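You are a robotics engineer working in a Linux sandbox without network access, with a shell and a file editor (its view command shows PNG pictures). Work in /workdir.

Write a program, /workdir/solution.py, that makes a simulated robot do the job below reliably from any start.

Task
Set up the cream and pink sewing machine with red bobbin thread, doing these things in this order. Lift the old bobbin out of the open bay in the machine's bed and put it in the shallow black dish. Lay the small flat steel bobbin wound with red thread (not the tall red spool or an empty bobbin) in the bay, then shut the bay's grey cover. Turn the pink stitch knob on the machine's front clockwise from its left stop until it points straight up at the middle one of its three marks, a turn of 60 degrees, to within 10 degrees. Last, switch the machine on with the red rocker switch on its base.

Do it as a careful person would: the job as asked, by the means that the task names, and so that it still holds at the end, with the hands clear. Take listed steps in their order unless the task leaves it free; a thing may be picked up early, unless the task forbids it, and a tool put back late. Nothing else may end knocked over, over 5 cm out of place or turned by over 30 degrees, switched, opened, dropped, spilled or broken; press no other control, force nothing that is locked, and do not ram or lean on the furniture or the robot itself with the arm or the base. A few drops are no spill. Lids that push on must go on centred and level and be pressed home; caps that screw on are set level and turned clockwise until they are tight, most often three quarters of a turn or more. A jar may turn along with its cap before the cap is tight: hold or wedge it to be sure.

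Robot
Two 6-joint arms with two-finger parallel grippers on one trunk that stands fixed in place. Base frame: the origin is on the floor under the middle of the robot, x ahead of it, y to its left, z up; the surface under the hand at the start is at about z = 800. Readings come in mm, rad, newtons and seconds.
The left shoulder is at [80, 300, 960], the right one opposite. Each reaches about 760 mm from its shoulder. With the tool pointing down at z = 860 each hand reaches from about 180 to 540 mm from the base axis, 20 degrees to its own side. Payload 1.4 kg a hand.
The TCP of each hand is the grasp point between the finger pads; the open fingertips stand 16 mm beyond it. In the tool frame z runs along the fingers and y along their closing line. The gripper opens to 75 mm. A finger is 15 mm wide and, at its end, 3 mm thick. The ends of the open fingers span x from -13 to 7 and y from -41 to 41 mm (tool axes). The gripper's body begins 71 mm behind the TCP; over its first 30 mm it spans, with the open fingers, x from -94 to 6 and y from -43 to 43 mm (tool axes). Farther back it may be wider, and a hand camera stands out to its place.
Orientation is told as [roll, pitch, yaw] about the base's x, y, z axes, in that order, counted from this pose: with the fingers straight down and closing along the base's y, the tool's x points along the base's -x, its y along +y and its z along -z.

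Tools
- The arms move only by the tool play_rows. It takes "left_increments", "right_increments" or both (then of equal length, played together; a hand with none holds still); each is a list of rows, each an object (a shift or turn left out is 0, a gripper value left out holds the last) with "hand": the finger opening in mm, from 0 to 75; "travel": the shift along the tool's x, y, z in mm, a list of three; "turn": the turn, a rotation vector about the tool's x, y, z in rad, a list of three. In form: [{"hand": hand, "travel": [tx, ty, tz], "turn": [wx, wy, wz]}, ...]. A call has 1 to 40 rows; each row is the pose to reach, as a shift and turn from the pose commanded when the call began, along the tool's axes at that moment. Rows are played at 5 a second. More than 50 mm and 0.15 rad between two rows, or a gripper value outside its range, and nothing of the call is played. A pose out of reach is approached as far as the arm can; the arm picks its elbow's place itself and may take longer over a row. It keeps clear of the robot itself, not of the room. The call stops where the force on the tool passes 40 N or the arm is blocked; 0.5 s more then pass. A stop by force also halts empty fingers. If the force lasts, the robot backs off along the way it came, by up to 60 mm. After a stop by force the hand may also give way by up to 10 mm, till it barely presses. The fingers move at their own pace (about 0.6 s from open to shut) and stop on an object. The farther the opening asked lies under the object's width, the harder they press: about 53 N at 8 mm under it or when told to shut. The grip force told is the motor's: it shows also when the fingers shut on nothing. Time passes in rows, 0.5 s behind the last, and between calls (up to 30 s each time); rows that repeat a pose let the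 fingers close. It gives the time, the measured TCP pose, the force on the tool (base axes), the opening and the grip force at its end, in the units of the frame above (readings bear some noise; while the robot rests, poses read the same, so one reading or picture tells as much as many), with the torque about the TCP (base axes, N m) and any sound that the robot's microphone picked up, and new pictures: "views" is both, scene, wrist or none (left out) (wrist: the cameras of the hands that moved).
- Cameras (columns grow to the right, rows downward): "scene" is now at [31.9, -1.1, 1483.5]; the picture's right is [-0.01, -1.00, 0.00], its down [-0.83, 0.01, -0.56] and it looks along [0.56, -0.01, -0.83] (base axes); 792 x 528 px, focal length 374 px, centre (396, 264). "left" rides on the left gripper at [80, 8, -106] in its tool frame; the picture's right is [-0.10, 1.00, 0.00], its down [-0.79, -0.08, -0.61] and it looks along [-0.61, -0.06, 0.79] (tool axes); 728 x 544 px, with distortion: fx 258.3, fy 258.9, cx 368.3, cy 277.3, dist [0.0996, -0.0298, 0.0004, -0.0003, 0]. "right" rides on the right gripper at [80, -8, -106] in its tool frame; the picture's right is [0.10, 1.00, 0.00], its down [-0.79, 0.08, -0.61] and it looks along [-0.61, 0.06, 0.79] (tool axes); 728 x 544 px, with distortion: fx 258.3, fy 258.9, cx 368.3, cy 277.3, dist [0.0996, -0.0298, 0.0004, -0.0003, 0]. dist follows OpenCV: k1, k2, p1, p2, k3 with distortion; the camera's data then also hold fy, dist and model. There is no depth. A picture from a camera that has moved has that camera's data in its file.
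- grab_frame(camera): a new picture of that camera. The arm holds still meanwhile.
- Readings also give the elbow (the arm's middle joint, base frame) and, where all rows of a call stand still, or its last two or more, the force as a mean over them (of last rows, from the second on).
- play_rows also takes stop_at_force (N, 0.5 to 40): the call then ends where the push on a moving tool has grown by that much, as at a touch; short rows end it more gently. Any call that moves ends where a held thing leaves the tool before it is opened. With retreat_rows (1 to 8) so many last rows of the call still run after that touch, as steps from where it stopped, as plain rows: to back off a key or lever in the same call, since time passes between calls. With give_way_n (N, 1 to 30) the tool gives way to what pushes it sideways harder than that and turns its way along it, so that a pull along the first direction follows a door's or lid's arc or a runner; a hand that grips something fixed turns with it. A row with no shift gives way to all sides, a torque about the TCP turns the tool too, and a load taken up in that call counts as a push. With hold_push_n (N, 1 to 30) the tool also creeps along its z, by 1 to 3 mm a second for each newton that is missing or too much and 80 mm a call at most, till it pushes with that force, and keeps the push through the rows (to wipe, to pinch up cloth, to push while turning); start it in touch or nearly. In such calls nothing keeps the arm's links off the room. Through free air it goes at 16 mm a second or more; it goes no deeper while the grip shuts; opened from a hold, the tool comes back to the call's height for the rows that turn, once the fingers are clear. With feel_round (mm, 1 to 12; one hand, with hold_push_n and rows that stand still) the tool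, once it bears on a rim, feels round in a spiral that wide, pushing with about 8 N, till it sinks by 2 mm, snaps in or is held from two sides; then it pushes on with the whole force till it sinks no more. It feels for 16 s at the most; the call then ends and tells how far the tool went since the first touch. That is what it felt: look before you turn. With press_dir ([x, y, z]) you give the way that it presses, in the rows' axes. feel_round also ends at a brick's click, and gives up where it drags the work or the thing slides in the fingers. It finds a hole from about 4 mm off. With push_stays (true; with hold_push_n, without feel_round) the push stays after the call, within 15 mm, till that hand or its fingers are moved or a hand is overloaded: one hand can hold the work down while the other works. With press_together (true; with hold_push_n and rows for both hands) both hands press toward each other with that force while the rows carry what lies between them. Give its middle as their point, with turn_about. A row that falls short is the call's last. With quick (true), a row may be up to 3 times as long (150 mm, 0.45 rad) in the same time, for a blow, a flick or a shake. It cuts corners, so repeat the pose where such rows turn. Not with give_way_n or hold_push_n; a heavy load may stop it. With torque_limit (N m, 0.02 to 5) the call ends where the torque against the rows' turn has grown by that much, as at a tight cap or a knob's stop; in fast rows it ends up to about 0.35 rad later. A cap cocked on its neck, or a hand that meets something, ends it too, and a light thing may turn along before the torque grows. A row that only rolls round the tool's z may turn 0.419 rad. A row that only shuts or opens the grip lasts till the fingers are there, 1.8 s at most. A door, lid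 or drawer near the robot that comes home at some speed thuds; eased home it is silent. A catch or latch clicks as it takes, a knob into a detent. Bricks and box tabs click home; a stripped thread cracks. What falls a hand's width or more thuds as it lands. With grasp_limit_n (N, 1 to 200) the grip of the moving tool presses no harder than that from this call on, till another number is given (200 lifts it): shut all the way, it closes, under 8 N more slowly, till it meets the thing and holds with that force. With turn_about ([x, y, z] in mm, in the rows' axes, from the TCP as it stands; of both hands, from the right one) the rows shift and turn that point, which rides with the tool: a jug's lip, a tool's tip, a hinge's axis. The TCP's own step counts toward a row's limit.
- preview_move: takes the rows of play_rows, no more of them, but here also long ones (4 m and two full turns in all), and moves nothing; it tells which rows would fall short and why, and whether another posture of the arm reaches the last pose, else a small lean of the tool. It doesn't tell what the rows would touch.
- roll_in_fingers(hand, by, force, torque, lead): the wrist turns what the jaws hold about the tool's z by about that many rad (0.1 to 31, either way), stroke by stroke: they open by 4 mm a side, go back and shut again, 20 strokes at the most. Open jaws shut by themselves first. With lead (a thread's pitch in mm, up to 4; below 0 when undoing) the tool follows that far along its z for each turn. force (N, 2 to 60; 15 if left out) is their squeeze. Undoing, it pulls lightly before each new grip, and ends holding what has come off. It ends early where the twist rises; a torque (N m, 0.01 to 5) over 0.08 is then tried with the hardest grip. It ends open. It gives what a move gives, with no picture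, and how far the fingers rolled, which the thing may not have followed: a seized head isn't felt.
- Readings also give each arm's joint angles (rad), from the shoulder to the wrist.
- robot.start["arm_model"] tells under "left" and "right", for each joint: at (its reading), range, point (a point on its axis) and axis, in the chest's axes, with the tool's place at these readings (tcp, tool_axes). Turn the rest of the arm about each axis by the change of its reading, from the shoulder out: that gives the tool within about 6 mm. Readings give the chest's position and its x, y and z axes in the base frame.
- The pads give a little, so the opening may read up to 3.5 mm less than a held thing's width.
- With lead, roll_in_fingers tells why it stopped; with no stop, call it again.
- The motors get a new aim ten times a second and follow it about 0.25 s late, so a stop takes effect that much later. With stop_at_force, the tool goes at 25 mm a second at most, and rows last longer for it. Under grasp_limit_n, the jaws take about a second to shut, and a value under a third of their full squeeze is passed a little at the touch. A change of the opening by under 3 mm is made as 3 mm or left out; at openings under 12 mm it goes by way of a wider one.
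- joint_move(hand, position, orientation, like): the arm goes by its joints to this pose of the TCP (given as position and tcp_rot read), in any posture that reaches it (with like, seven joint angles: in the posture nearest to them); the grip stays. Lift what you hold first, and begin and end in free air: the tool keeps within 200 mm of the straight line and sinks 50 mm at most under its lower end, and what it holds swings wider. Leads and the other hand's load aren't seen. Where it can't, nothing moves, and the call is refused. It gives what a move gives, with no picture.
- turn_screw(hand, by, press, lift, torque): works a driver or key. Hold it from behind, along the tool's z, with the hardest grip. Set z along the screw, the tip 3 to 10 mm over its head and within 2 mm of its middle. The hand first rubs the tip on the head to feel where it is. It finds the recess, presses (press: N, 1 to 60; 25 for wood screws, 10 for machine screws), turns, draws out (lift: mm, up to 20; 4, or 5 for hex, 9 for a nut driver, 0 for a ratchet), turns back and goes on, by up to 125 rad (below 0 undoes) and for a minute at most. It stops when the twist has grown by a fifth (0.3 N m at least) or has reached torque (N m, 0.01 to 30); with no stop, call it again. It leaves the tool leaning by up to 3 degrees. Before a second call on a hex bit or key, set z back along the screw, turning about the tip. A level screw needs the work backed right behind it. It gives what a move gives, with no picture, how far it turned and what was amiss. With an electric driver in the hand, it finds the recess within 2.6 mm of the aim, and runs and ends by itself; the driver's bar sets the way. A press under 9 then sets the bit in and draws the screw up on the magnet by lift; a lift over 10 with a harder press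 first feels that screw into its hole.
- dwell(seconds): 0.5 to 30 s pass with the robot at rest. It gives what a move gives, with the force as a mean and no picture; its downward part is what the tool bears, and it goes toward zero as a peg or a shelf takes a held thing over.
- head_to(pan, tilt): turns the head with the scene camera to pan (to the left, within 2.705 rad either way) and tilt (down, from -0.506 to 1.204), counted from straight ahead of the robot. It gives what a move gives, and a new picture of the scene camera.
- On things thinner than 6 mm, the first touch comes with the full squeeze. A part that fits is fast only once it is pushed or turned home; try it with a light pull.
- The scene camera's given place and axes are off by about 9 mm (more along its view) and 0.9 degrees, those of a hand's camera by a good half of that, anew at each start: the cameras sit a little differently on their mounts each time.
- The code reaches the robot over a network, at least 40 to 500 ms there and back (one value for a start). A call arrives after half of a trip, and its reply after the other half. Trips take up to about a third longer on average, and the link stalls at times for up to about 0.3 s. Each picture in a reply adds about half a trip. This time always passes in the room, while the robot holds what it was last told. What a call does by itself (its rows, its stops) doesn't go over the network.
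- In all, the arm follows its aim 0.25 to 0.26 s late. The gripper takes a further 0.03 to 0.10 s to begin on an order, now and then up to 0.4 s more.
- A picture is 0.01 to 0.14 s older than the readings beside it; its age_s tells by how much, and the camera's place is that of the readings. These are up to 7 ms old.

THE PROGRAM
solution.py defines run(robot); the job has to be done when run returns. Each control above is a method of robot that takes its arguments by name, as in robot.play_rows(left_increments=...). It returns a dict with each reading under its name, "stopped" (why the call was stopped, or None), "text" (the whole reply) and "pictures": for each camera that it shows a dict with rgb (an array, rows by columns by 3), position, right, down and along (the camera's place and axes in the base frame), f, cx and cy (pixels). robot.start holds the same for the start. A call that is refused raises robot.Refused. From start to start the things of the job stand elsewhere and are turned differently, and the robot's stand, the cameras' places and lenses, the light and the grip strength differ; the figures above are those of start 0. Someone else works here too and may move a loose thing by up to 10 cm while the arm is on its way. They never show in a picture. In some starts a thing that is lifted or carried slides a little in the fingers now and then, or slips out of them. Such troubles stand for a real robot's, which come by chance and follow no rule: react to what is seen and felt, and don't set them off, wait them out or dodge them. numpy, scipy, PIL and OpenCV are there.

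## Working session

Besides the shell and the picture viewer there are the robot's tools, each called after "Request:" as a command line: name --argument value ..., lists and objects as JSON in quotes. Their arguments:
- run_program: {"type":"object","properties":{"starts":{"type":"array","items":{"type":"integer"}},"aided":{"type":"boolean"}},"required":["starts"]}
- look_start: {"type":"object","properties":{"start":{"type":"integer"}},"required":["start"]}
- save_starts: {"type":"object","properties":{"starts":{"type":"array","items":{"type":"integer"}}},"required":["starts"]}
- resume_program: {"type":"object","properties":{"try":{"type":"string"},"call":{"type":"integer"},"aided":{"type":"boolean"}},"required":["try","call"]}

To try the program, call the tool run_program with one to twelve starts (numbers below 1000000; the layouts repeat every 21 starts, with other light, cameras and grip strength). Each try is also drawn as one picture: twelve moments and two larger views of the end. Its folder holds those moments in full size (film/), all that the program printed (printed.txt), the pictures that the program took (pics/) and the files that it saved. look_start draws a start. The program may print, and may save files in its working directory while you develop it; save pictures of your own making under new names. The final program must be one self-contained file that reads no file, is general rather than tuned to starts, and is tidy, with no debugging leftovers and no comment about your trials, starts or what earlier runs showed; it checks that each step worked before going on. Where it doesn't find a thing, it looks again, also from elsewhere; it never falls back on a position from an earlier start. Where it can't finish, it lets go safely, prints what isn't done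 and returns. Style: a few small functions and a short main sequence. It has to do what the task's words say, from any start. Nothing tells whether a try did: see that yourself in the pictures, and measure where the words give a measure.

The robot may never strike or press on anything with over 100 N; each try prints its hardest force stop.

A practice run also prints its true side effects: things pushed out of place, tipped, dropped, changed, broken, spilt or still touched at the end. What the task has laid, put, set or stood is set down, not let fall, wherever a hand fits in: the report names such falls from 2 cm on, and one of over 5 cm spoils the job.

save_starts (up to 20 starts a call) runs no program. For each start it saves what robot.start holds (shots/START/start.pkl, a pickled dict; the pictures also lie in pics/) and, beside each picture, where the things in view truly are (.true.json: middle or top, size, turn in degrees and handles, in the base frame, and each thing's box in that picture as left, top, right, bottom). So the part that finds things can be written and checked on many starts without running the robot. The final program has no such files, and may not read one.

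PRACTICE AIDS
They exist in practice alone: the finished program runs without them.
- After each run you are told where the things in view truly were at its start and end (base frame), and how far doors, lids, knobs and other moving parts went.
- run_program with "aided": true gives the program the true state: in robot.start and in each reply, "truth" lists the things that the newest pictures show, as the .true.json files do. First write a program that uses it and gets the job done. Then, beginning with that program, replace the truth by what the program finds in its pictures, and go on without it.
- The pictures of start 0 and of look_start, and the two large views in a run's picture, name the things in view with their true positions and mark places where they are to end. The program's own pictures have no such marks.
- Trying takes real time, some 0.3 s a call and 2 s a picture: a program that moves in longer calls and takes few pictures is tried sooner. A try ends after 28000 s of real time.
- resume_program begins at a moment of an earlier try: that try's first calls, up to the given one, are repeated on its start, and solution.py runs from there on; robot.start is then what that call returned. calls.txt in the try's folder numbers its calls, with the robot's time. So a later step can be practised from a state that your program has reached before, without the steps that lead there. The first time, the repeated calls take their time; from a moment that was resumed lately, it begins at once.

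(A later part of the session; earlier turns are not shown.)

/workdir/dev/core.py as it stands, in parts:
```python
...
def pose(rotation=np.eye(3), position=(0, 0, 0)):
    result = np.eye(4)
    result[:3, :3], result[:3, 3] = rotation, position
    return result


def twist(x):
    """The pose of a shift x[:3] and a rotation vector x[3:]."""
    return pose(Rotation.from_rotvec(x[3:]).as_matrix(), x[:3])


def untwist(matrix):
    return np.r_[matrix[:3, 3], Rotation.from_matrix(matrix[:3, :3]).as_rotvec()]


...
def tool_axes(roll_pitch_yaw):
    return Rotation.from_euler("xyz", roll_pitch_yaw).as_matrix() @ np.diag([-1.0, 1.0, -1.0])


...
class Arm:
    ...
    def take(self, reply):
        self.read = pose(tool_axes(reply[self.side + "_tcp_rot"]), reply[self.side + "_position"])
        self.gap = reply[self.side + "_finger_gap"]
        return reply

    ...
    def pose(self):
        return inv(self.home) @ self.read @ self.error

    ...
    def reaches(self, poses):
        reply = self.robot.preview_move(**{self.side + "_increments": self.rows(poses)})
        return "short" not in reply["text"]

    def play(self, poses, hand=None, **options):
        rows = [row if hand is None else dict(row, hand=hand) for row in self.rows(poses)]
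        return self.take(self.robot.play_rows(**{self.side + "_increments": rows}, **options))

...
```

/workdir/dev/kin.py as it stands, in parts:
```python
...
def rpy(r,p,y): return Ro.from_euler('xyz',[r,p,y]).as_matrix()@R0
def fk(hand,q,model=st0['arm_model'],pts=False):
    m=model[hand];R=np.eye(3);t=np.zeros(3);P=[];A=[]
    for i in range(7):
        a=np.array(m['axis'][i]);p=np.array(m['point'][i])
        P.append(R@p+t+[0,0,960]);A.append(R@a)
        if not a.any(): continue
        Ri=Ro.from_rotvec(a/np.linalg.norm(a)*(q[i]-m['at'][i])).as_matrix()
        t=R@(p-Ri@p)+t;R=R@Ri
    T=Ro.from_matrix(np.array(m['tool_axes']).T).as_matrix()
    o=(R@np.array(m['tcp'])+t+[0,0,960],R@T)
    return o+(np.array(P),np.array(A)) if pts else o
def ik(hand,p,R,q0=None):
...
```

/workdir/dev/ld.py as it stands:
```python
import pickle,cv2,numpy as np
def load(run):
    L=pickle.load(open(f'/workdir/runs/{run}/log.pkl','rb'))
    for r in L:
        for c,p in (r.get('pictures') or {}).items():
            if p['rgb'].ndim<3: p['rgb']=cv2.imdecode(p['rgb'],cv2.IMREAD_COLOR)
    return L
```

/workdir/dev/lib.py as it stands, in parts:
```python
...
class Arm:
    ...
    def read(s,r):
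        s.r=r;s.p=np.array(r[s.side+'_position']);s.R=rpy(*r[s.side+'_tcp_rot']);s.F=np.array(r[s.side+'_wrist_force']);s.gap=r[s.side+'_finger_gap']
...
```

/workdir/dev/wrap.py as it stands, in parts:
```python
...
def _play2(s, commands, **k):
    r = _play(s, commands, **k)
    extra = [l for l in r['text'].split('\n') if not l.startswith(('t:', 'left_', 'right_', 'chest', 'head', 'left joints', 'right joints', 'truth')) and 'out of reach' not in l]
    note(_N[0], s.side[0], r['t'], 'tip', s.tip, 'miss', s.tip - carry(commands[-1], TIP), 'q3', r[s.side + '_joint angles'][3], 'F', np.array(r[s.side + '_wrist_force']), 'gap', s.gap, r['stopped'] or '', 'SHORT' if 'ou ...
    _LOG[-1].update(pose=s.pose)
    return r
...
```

```bash
cd /workdir; cut -c1-220 runs/007_start0/trace.txt | sed -e 's/\.0,/,/g; s/\.0\]/]/g; s/  */ /g; s/fit.*cover/cover/; s/q3 [0-9.]* //' | tail -n +151; cd dev; python - <<'E'
from ld import *
L=load('007_start0')
for r in L:
    if r['n'] in (128,181,182,183,184): print(r['n'],[k for k in r if not k.startswith(('left','right'))]); 
import re
for r in L[1:]:
    for l in r.get('text','').split('\n'):
        if not l.startswith(('t:','left','right','chest','head','truth','every')): print(r['n'],l[:150])
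E
```

```text
129 l 158.8 tip [-15.8 4.4 892.2] miss [ 0. 0.1 -0.1] F [ 0.7 -0.5 1.9] gap 69.7 
129 l LOOK True tip [-16.2 4.7 890.7] moved [-0.3 0.3 -1.6] att [ 0.6 -63.2 0.5] cover=51.0 dial=0.0 switch=-12.0
130 l 163.9 tip [-20. 5.4 884.8] miss [-3.9 0.7 -5.9] F [-1.8 0.9 0.9] gap 0.0 
131 l 165.0 tip [-16.5 1.3 887.6] miss [-0.3 1.3 -4.1] F [ 2.4 -1.3 0.7] gap 0.0 
132 l 166.2 tip [-22.3 1.6 876.6] miss [-0.6 1.6 -7.2] F [ 4.1 -2.2 -0.3] gap 0.0 
133 l 167.3 tip [-25.8 0.3 872.1] miss [-0. 0.3 -3. ] F [ 4.5 -2. -1.2] gap 0.0 
134 l 168.5 tip [-27.6 -0.1 868.9] miss [ 0.6 -0.1 3.1] F [ 3.7 -1.9 -1. ] gap 0.0 
135 l 169.7 tip [-26.6 -1.2 868.3] miss [ 2.4 -1.2 12. ] F [1. 0.5 1.4] gap 0.0 
136 l 170.4 tip [-26.7 -1.2 868.2] miss [-0.1 0. -0.1] F [ 0.9 -0.4 1.7] gap 0.0 
136 l LOOK True tip [-27.6 -0.9 869.7] moved [-0.9 0.3 1.5] att [ -0.8 -66.2 1.1] cover=54.9 dial=0.0 switch=-12.0
137 l 171.8 tip [-27.7 -1.1 869.6] miss [-0.1 -0.2 -0.1] F [-0.5 0.5 1.9] gap 69.9 
138 l 173.8 tip [-60.8 -2.4 900.5] miss [-0.8 -2.4 0.5] F [-4.9 2.9 -0.1] gap 69.9 
139 l 174.6 tip [-60.8 -2.4 900.5] miss [0. 0. 0.] F [-5.7 3.7 0.1] gap 69.9 
139 l LOOK True tip [-63.5 -7. 893.1] moved [-2.7 -4.7 -7.4] att [ -0.4 -45.7 -0.1] cover=54.9 dial=0.0 switch=-12.0
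140 l 178.8 tip [-196.7 249.7 927. ] miss [ 3.3 -0.3 -3. ] F [ 2.7 -1.1 0. ] gap 69.9 
141 r 183.1 tip [-132.6 -203.3 980. ] miss [-2.6 -3.3 -0. ] F [-2.5 -1.8 -0.1] gap 30.4 
142 r 183.9 tip [-132.6 -203.2 980. ] miss [0. 0.1 0. ] F [-2.4 -2.5 -0.4] gap 30.4 
142 r LOOK True tip [-147.5 -206.4 982.3] moved [-14.9 -3.1 2.4] att [ -3.1 -61.2 2.2] cover=54.9 dial=0.0 switch=-12.0
143 r 186.3 tip [ -39.5 -149.8 985.1] miss [0.5 0.5 1.8] F [-3.4 -1.7 1.5] gap 30.4 
144 r 187.1 tip [ -39.5 -149.7 985.1] miss [ 0. 0.1 -0. ] F [-4.1 -1. 0.8] gap 30.4 
144 r LOOK True tip [ -43.8 -149. 990.9] moved [-4.3 0.8 5.9] att [ 54.9 -89.1 -55.6] cover=54.9 dial=0.0 switch=-12.0
145 r 190.7 tip [ -8.3 -155.3 987.4] miss [1.7 0.7 0.9] F [-3.9 -2.6 0.5] gap 30.4 
146 r 191.5 tip [ -8.3 -155.3 987.5] miss [0. 0. 0.1] F [-2.8 -2.9 1.2] gap 30.4 
146 r LOOK True tip [ -8.5 -157.7 986.7] moved [-0.2 -2.4 -0.7] att [-89.1 -30.3 88.1] cover=54.9 dial=0.0 switch=-12.0
147 r 192.7 tip [ -1.8 -153.7 985.9] miss [-1.8 2.3 -0.6] F [-4.9 -1.8 2.3] gap 30.4 
148 r 194.0 tip [ 0.4 -156.9 986.8] miss [ 0.4 -0.9 0.2] F [-6.6 -1.8 2. ] gap 30.4 
149 r 194.7 tip [ 0.5 -156.9 987. ] miss [0.1 0. 0.2] F [-3.4 -1.5 1.1] gap 30.4 
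149 r LOOK True tip [ -0.2 -153.3 987.2] moved [-0.7 3.6 0.5] att [-89.8 -29.9 90.1] cover=54.9 dial=0.0 switch=-12.0
150 r 196.0 tip [ 4.4 -153.4 988.7] miss [-0.2 0.6 1.6] F [-4.2 -1.4 1. ] gap 30.4 
151 r 197.1 tip [ 9.7 -154.7 989.3] miss [ 0.3 -0.1 2.4] F [-4.7 -1.6 1. ] gap 30.4 
152 r 198.3 tip [ 14. -155.7 986.8] miss [-0.1 -0.4 0.1] F [-4.9 -1.7 0.6] gap 30.4 
153 r 199.4 tip [ 19.6 -155.2 986.6] miss [0.6 0.7 0.1] F [-4.1 -2.5 0.5] gap 30.4 
154 r 200.2 tip [ 19.7 -155.3 986.6] miss [ 0.1 -0.1 0. ] F [-3.8 -1.3 0.5] gap 30.4 
154 r LOOK True tip [ 19.5 -155. 986.8] moved [-0. 0.2 0.2] att [-90. -29.7 90.1] cover=54.9 dial=0.0 switch=-12.0
155 r 202.8 tip [ 19.6 -154.9 987.2] miss [0.1 0.1 0.4] F [-4.4 -0.2 0.7] gap 6.9 
156 r 203.6 tip [ 19.6 -154.9 987.2] miss [0. 0. 0.] F [-4.9 -1.6 1.2] gap 6.9 
156 r LOOK True tip [ 18.8 -155.5 987.1] moved [-0.8 -0.6 -0.1] att [-90.6 -29.8 90.3] cover=54.9 dial=-0.0 switch=-12.0
157 r 205.4 tip [ 18.8 -154.8 986.1] miss [-0.2 0.1 0.9] F [-2.9 0.7 0.6] gap 7.1 
158 r 206.2 tip [ 18.8 -154.8 986.1] miss [0. 0. 0.] F [-3.3 0. -0.2] gap 7.1 
158 r LOOK True tip [ 19.4 -154.4 986.4] moved [0.6 0.4 0.3] att [-91. -43.3 89.8] cover=54.8 dial=13.6 switch=-12.0
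159 r 208.0 tip [ 19.1 -154.6 985.4] miss [ 0.1 -1. 1.2] F [-4. 0.8 1.5] gap 6.9 
160 r 208.8 tip [ 19. -154.6 985.4] miss [-0.1 0. 0. ] F [-3.1 1. 0.9] gap 6.9 
160 r LOOK True tip [ 20.2 -153.2 985.5] moved [1.1 1.4 0.2] att [-90.9 -60.1 90.6] cover=54.7 dial=30.4 switch=-12.0
161 r 210.6 tip [ 19.7 -152.8 985.2] miss [ 0.7 -0.8 1.7] F [-2.9 0.5 1.2] gap 6.9 
162 r 211.3 tip [ 19.7 -152.8 985.2] miss [0. 0. 0.] F [-4.2 0.9 1.8] gap 6.9 
162 r LOOK True tip [ 20.1 -152.1 984.9] moved [ 0.4 0.7 -0.3] att [-91.6 -75.1 91.8] cover=54.6 dial=45.3 switch=-12.0
163 r 213.2 tip [ 19.8 -151.4 984.8] miss [ 0.8 -1.1 1.5] F [-4.7 -0.1 2.2] gap 6.9 heard: click
164 r 213.9 tip [ 19.8 -151.4 984.8] miss [-0. -0. 0.] F [-5.8 -0.1 2.8] gap 6.9 
164 r LOOK True tip [ 19.9 -150.7 984.7] moved [ 0.2 0.7 -0.1] att [-175.5 -89.5 175.5] cover=54.6 dial=60.1 switch=-12.0
165 r 215.2 tip [ 19.8 -150.4 983.8] miss [-0.2 0.3 -0.9] F [-3.2 -0.5 1.7] gap 29.8 
166 r 216.7 tip [ -27. -150.2 969.6] miss [ 3. 0.1 -13.7] F [ 3.4 1.2 -0.7] gap 29.8 
167 r 217.5 tip [ -27.1 -150.1 969.6] miss [-0.1 0.1 0. ] F [ 3.3 2.4 -2. ] gap 29.8 
167 r LOOK True tip [ -28.1 -152.8 967.5] moved [-1. -2.7 -2.1] att [ 8.1 -88.5 -8.1] cover=54.5 dial=50.3 switch=-12.0
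168 r 220.1 tip [ -81. -178.2 864. ] miss [-2.1 2.2 7. ] F [-4.3 -1. -0.4] gap 0.0 
169 r 220.9 tip [ -81. -178.2 864.1] miss [0. 0. 0.1] F [-4.4 -0.6 0.1] gap 0.0 
169 r LOOK True tip [ -82.2 -175.5 854. ] moved [ -1.2 2.6 -10. ] att [ 0.5 -52.1 0.5] cover=54.5 dial=50.3 switch=-12.0
170 r 222.3 tip [ -59.5 -179.3 827.1] miss [-0.6 1.1 0.1] F [-4. -0.8 0.9] gap 0.0 
171 r 223.1 tip [ -59.5 -179.3 827.1] miss [0. 0. 0.] F [-4.4 -1. 0.6] gap 0.0 
171 r LOOK True tip [ -59.2 -179. 826. ] moved [ 0.4 0.3 -1.1] att [ 0.1 -50. -0.2] cover=54.5 dial=50.3 switch=-12.0
172 r 224.3 tip [ -52.8 -179.7 826.9] miss [ 1.1 0.7 -0. ] F [-4. -1.2 0.5] gap 0.0 
173 r 225.4 tip [ -53. -180.1 826.8] miss [ 0.9 0.3 -0.1] F [-1.7 -0.7 0.8] gap 0.0 
174 r 226.2 tip [ -53. -180.1 826.8] miss [0. 0. 0.] F [-2.5 -0.5 0.9] gap 0.0 
174 r LOOK True tip [ -53.4 -179.9 826.7] moved [-0.3 0.1 -0.1] att [ 0.6 -49.7 -0.6] cover=54.5 dial=50.3 switch=-12.0
175 r 227.4 tip [ -49.4 -180. 827.9] miss [-0.5 0.4 1. ] F [-3.5 -0.5 1.7] gap 0.0 
176 r 228.2 tip [ -49.4 -180. 827.9] miss [0. 0. 0.] F [-2.6 -1.3 1.4] gap 0.0 
176 r LOOK True tip [ -49. -179.9 827.6] moved [ 0.3 0.1 -0.3] att [ 0.2 -49.8 0.1] cover=54.5 dial=50.3 switch=-12.0
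177 r 229.4 tip [ -46.5 -180.8 824.1] miss [-2.7 -0.4 -2.9] F [-5.3 -0.1 1.3] gap 0.0 
178 r 230.2 tip [ -46.5 -180.9 824.1] miss [ 0.1 -0.1 0. ] F [-4.2 -1.7 0.2] gap 0.0 
178 r LOOK True tip [ -46.8 -180.7 824.1] moved [-0.3 0.1 0. ] att [ -0.2 -49.7 0.5] cover=54.5 dial=50.3 switch=-12.0
179 r 231.4 tip [ -41.8 -180.5 825.9] miss [-1.9 -0.1 -1. ] F [-5.4 -1.3 1.2] gap 0.0 heard: click
180 r 232.1 tip [ -41.8 -180.5 825.8] miss [ 0. 0. -0.1] F [-5.8 -1.2 0.7] gap 0.0 
180 r LOOK True tip [ -41.9 -180.5 825.9] moved [-0.1 0. -0. ] att [ -0.4 -49.3 0.6] cover=54.5 dial=50.3 switch=12.0
181 r 233.3 tip [ -42.8 -180.9 823.4] miss [-5.9 -0.5 -3.5] F [-12.4 -2. 1.9] gap 0.0 
182 r 234.1 tip [ -42.8 -180.7 823.6] miss [0. 0.1 0.2] F [-7. -1.1 1. ] gap 0.0 
182 r LOOK True tip [ -42.4 -180.9 823.1] moved [ 0.3 -0. -0.3] att [ -0.8 -48.5 0.9] cover=54.4 dial=50.3 switch=12.0
183 r 235.3 tip [ -42.1 -181. 823. ] miss [-7.2 -0.6 -3.9] F [-7.9 -1. 1.6] gap 0.0 
184 r 236.1 tip [ -42.2 -181. 823. ] miss [-0.1 0. 0. ] F [-7. -1. 2.3] gap 0.0 
184 r LOOK True tip [ -42.5 -180.9 822.9] moved [-0.4 0.1 -0.1] att [ -0.8 -48.5 0.9] cover=54.4 dial=50.3 switch=12.0
185 r 237.3 tip [ -42.8 -180.9 819.7] miss [-7.9 -0.5 -7.3] F [-10.3 -1.5 1.4] gap 0.0 
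186 r 238.1 tip [ -42.8 -180.9 819.8] miss [0. 0. 0.1] F [-11.3 -1.9 2.1] gap 0.0 
186 r LOOK True tip [ -43.3 -180.6 819.5] moved [-0.5 0.3 -0.2] att [ -0.8 -48. 1.1] cover=54.3 dial=50.3 switch=12.0
187 r 239.7 tip [ -57. -184.1 863.1] miss [21.9 -3.7 6.1] F [ 4.7 2.3 -0.8] gap 0.0 
188 r 240.5 tip [ -57.1 -184.1 863.1] miss [-0.1 0. 0. ] F [ 5.4 0.9 -1.7] gap 0.0 
188 r LOOK True tip [ -56.2 -187.8 865.3] moved [ 0.7 -3.8 2.2] att [ 1.9 -54.8 -3. ] cover=54.3 dial=50.3 switch=12.0
128 ['stopped', 'text', 't', 'chest position', 'chest axes', 'head pan, tilt', 'truth', 'pictures', 'call', 'n', 'args', 'pose']
181 ['stopped', 'text', 't', 'chest position', 'chest axes', 'head pan, tilt', 'truth', 'pictures', 'call', 'n', 'args', 'pose']
182 ['stopped', 'text', 't', 'chest position', 'chest axes', 'head pan, tilt', 'truth', 'pictures', 'call', 'n', 'args', 'pose', 'mount', 'home', 'side', 'ok']
183 ['stopped', 'text', 't', 'chest position', 'chest axes', 'head pan, tilt', 'truth', 'pictures', 'call', 'n', 'args', 'pose']
184 ['stopped', 'text', 't', 'chest position', 'chest axes', 'head pan, tilt', 'truth', 'pictures', 'call', 'n', 'args', 'pose', 'mount', 'home', 'side', 'ok']
163 heard: click
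179 heard: click
```

```bash
cd /workdir/dev
cat > t6.py <<'E'
from core import *
from ld import load
import kin,sys
import matplotlib; matplotlib.use('Agg'); import matplotlib.pyplot as plt
np.set_printoptions(precision=1,suppress=True,linewidth=170)
L=load(sys.argv[1]); model=L[0]['arm_model']
idx=[0,1,3,4,5,6]
fig,ax=plt.subplots(6,2,figsize=(16,12),gridspec_kw=dict(width_ratios=[3,1.3]))
for c,side in enumerate(('left','right')):
    rd=lambda r:pose(tool_axes(r[side+'_tcp_rot']),r[side+'_position'])
    cmd=rd(L[0]);out=[];fkerr=[]
    for r in L[1:]:
        if r['call']!='play_rows' or side+'_increments' not in r['args']: continue
        row=r['args'][side+'_increments'][-1]
        cmd=cmd@twist(np.r_[row['travel'],row['turn']])
        q=np.array(r[side+'_joint angles'])
        p,R,P,A=kin.fk(side,q,model,True)
        fkerr.append(untwist(inv(pose(R,p))@rd(r))*[1,1,1,1e3,1e3,1e3])
        T=pose(R,p)@inv(rd(r))@cmd
        qc,_=kin.ik(side,T[:3,3],T[:3,:3],q); qr,_=kin.ik(side,p,R,q)
        out.append(np.r_[r['n'],q[idx],(qc-qr)[idx]*1000])
    out=np.array(out);print(np.mean(fkerr,0),np.std(fkerr,0))
    for j in range(6):
        dq=np.r_[0,np.diff(out[:,1+j])]*1000
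        ax[j,c].plot(out[:,0],out[:,7+j],'-',c='0.7');ax[j,c].scatter(out[:,0],out[:,7+j],c=np.where(dq>2.5,'r',np.where(dq<-2.5,'b','k')),s=12);ax[j,c].grid();ax[j,c].set_ylabel(f'q{idx[j]}')
plt.tight_layout();plt.savefig('a.png',dpi=95)
E
python t6.py 007_start0
```

```text
Traceback (most recent call last):
  File "/workdir/dev/t6.py", line 4, in <module>
    import matplotlib; matplotlib.use('Agg'); import matplotlib.pyplot as plt
    ^^^^^^^^^^^^^^^^^
ModuleNotFoundError: No module named 'matplotlib'
```

View /workdir/dev/a.png

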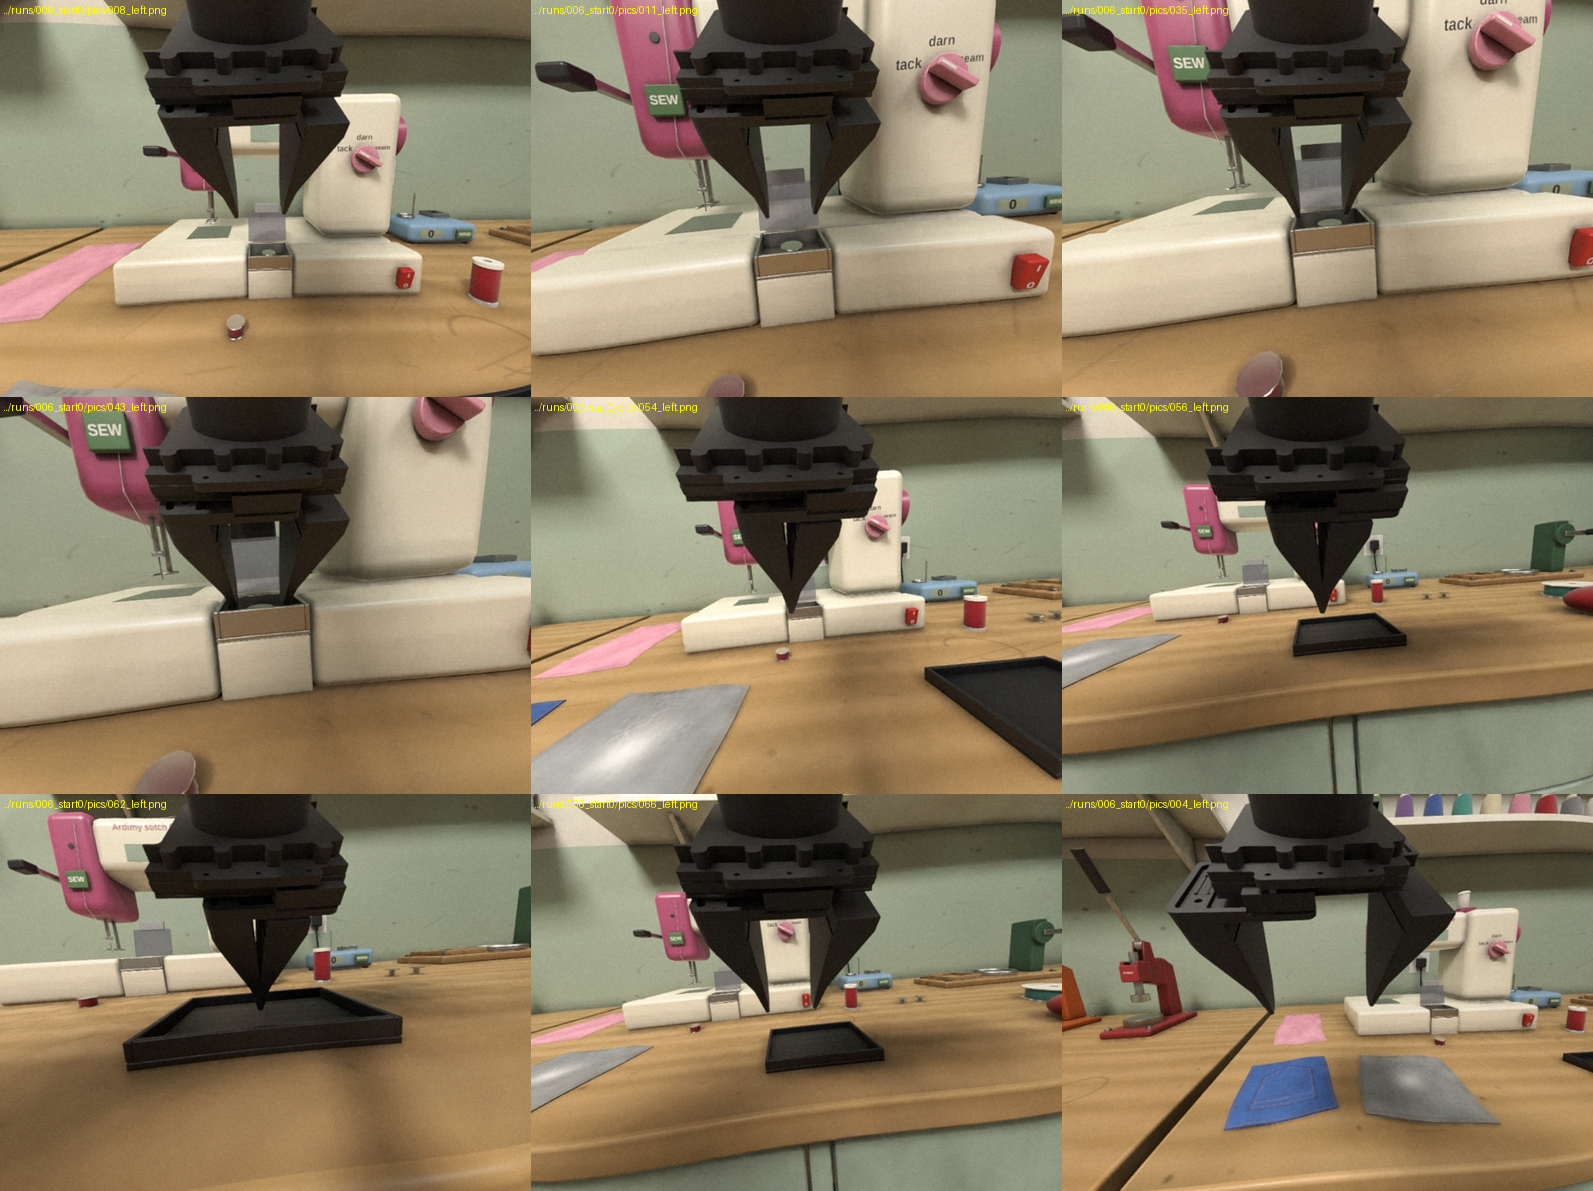

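```bash
cd /workdir/dev; python - <<'E'
s=open('t6.py').read()
s=s.replace("import matplotlib; matplotlib.use('Agg'); import matplotlib.pyplot as plt\n","im=np.full((1080,1500,3),255,np.uint8)\n")
s=s.replace("fig,ax=plt.subplots(6,2,figsize=(16,12),gridspec_kw=dict(width_ratios=[3,1.3]))\n","")
a=s.index("        ax[j,c].plot")
s=s[:a]+'''        X=(out[:,0]/L[-1]['n']*1450+30).astype(int);Y=(90+180*j-out[:,7+j]*2.2).astype(int)
        for v in range(-30,31,10): cv2.line(im,(0,int(90+180*j-v*2.2)),(1500,int(90+180*j-v*2.2)),(150,150,150) if v==0 else (225,225,225))
        cv2.putText(im,f'q{idx[j]}',(2,20+180*j),0,.6,(0,0,0))
        cv2.polylines(im,[np.c_[X,Y]],False,(160,160,160))
        for x,y,d in zip(X,Y,dq): cv2.circle(im,(int(x),int(y)),3,(0,0,255) if d>2.5 else (255,0,0) if d<-2.5 else (0,0,0),-1)
for n in range(0,L[-1]['n'],10): cv2.putText(im,str(n),(int(n/L[-1]['n']*1450+22),1075),0,.45,(0,0,0))
cv2.imwrite('lag.png',im)
'''
open('t6.py','w').write(s)
E
python t6.py 007_start0
```

```text
[-0.  -0.1 -0.1  0.1 -0.   0.1] [0.5 0.4 0.2 1.  1.1 1. ]
[ 0.   0.1  0.   0.  -0.1  0.1] [0.4 0.4 0.2 1.2 1.1 1.1]
```

View /workdir/dev/lag.png

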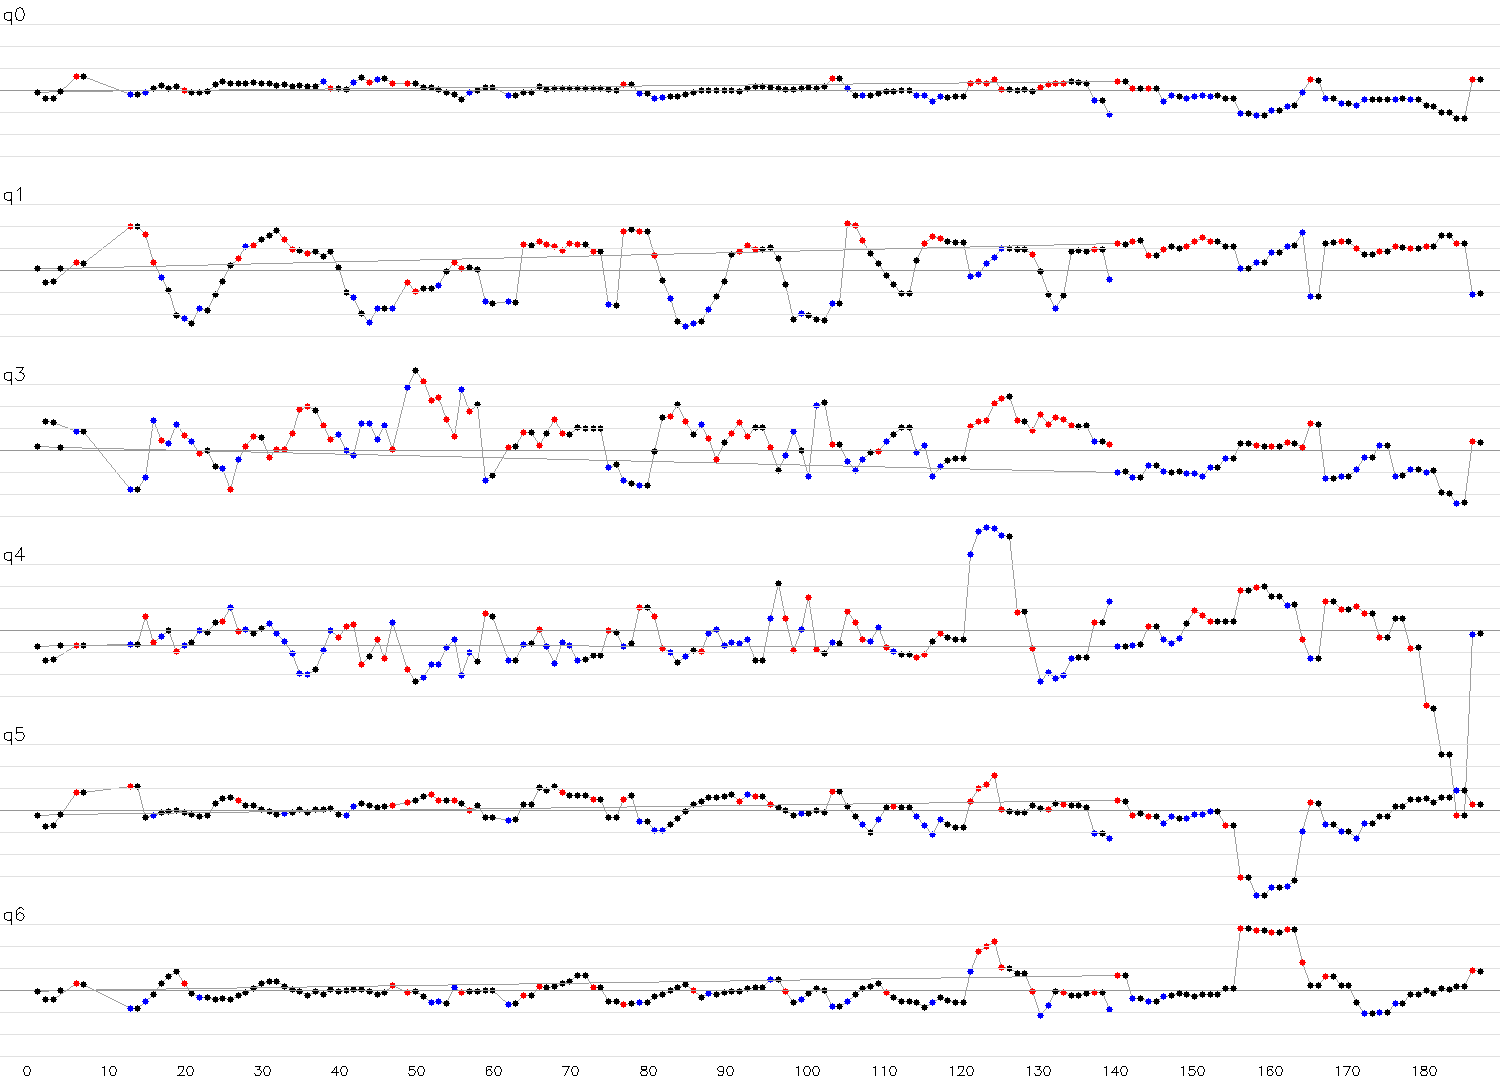

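```bash
cd /workdir/dev; P=../runs/007_start0/pics; ls $P/*.png | xargs -n1 basename | tr '\n' ' '; cat > pm.py <<'E'
import sys,cv2,numpy as np
from ld import load
# pm.py out run cols scale x0,y0,x1,y1 n n n ...  montage of logged pictures by call number (upright)
out,run,cols,sc=sys.argv[1],sys.argv[2],int(sys.argv[3]),float(sys.argv[4]);x0,y0,x1,y1=map(int,sys.argv[5].split(','))
L={r['n']:r for r in load(run) if r.get('pictures')};ims=[]
ns=[int(n) for n in sys.argv[6:]] or sorted(L)
for n in ns:
    c,p=list(L[n]['pictures'].items())[0];a=p['rgb'][...,::-1]
    if c!='scene': a=a[::-1,::-1]
    a=cv2.resize(cv2.resize(a,(728,544))[y0:y1,x0:x1],None,fx=sc,fy=sc,interpolation=cv2.INTER_CUBIC if sc>1 else cv2.INTER_AREA)
    a=(255*(a/255.)**.8).astype(np.uint8)
    cv2.putText(a,str(n),(3,14),0,.5,(0,255,255));ims.append(a)
while len(ims)%cols: ims.append(ims[0]*0)
cv2.imwrite(out,np.vstack([np.hstack(ims[i:i+cols]) for i in range(0,len(ims),cols)]))
E
python pm.py a.png 007_start0 4 1.3 210,170,510,400 14 23 39 46 50 57 60 63 65 72 103 105 119 127 139 188
```

```text
000_left.png 000_right.png 000_scene.png 004_left.png 005_right.png 006_scene.png 008_left.png 016_left.png 027_left.png 044_left.png 046_left.png 055_left.png 060_left.png 068_left.png 072_left.png 076_left.png 078_left.png 086_left.png 089_left.png 092_left.png 094_left.png 096_left.png 114_left.png 124_left.png 126_left.png 136_left.png 142_left.png 145_left.png 151_left.png 154_left.png 162_left.png 165_left.png 169_right.png 171_right.png 174_right.png 177_right.png 182_right.png 185_right.png 187_right.png 189_right.png 191_right.png 193_right.png 197_right.png 199_right.png 201_right.png 205_right.png 207_right.png 209_right.png 211_right.png 213_right.png 215_right.png 218_right.png 220_right.png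 
```

View /workdir/dev/a.png

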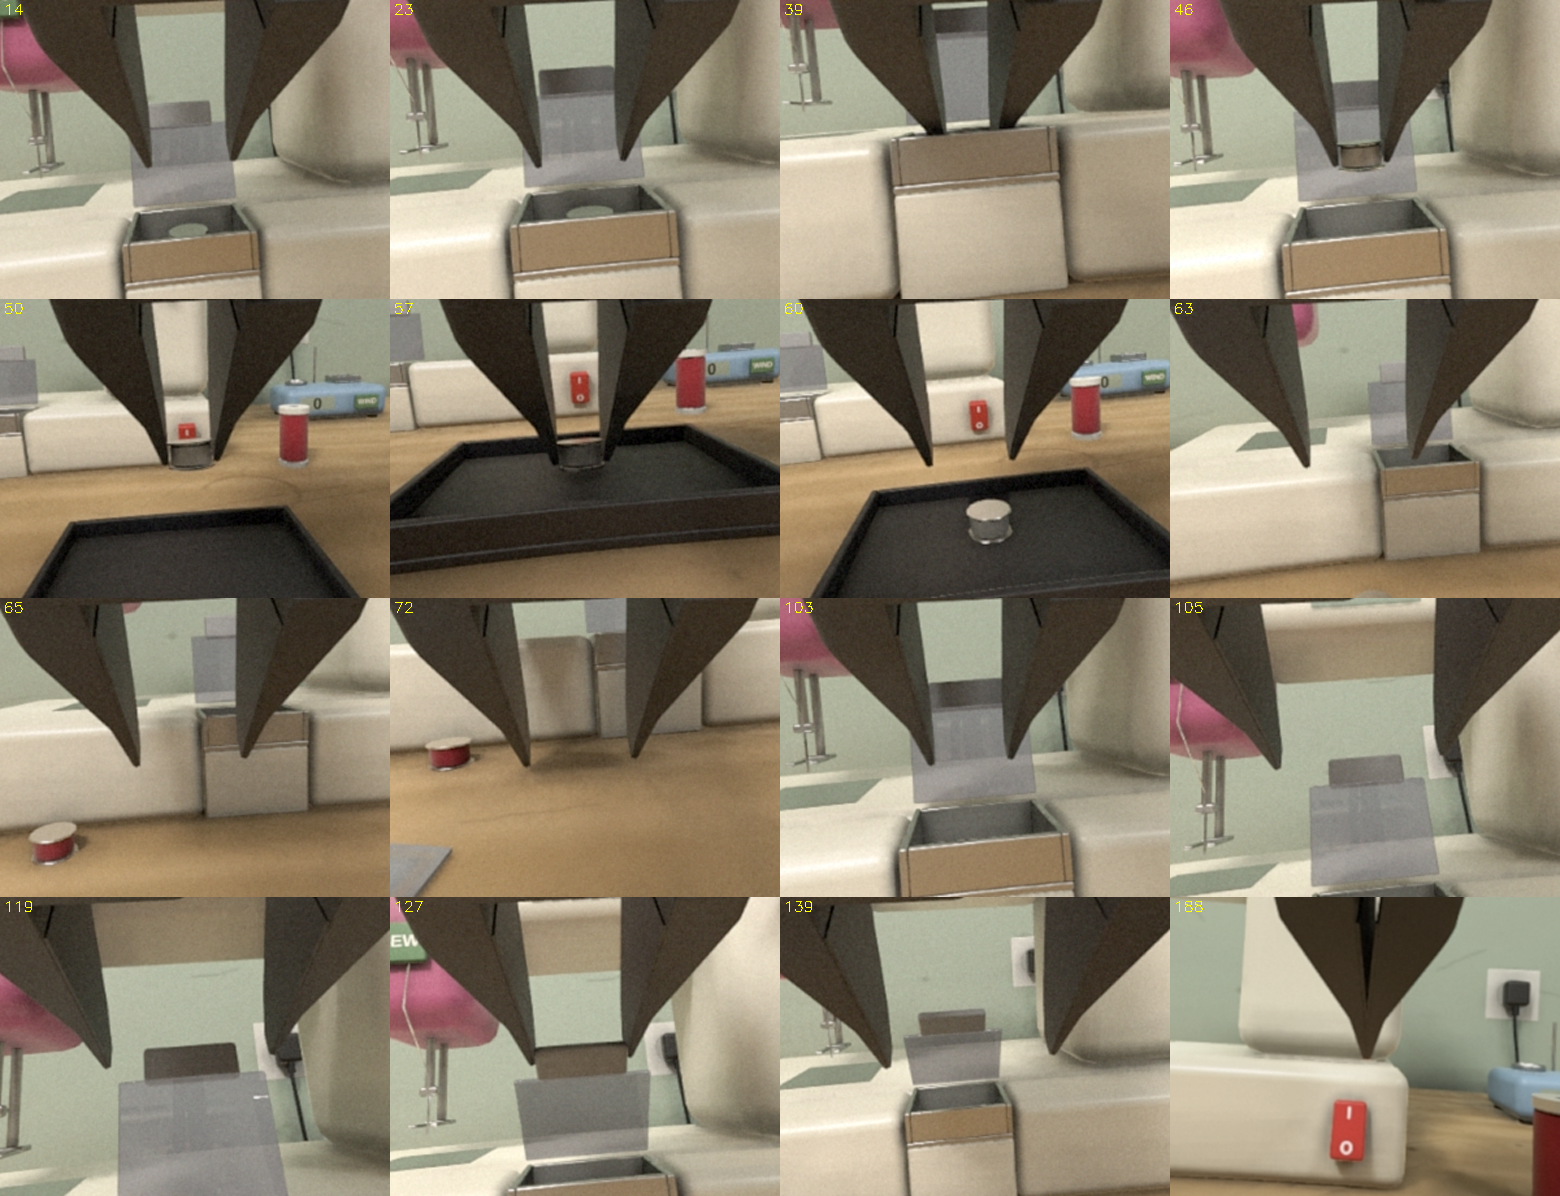

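```bash
cd /workdir/dev; python pm.py a.png 007_start0 5 1.25 240,170,490,400 142 144 146 149 154 156 160 164 167 169 171 178 180 186 188
```

```text
(no output)
```

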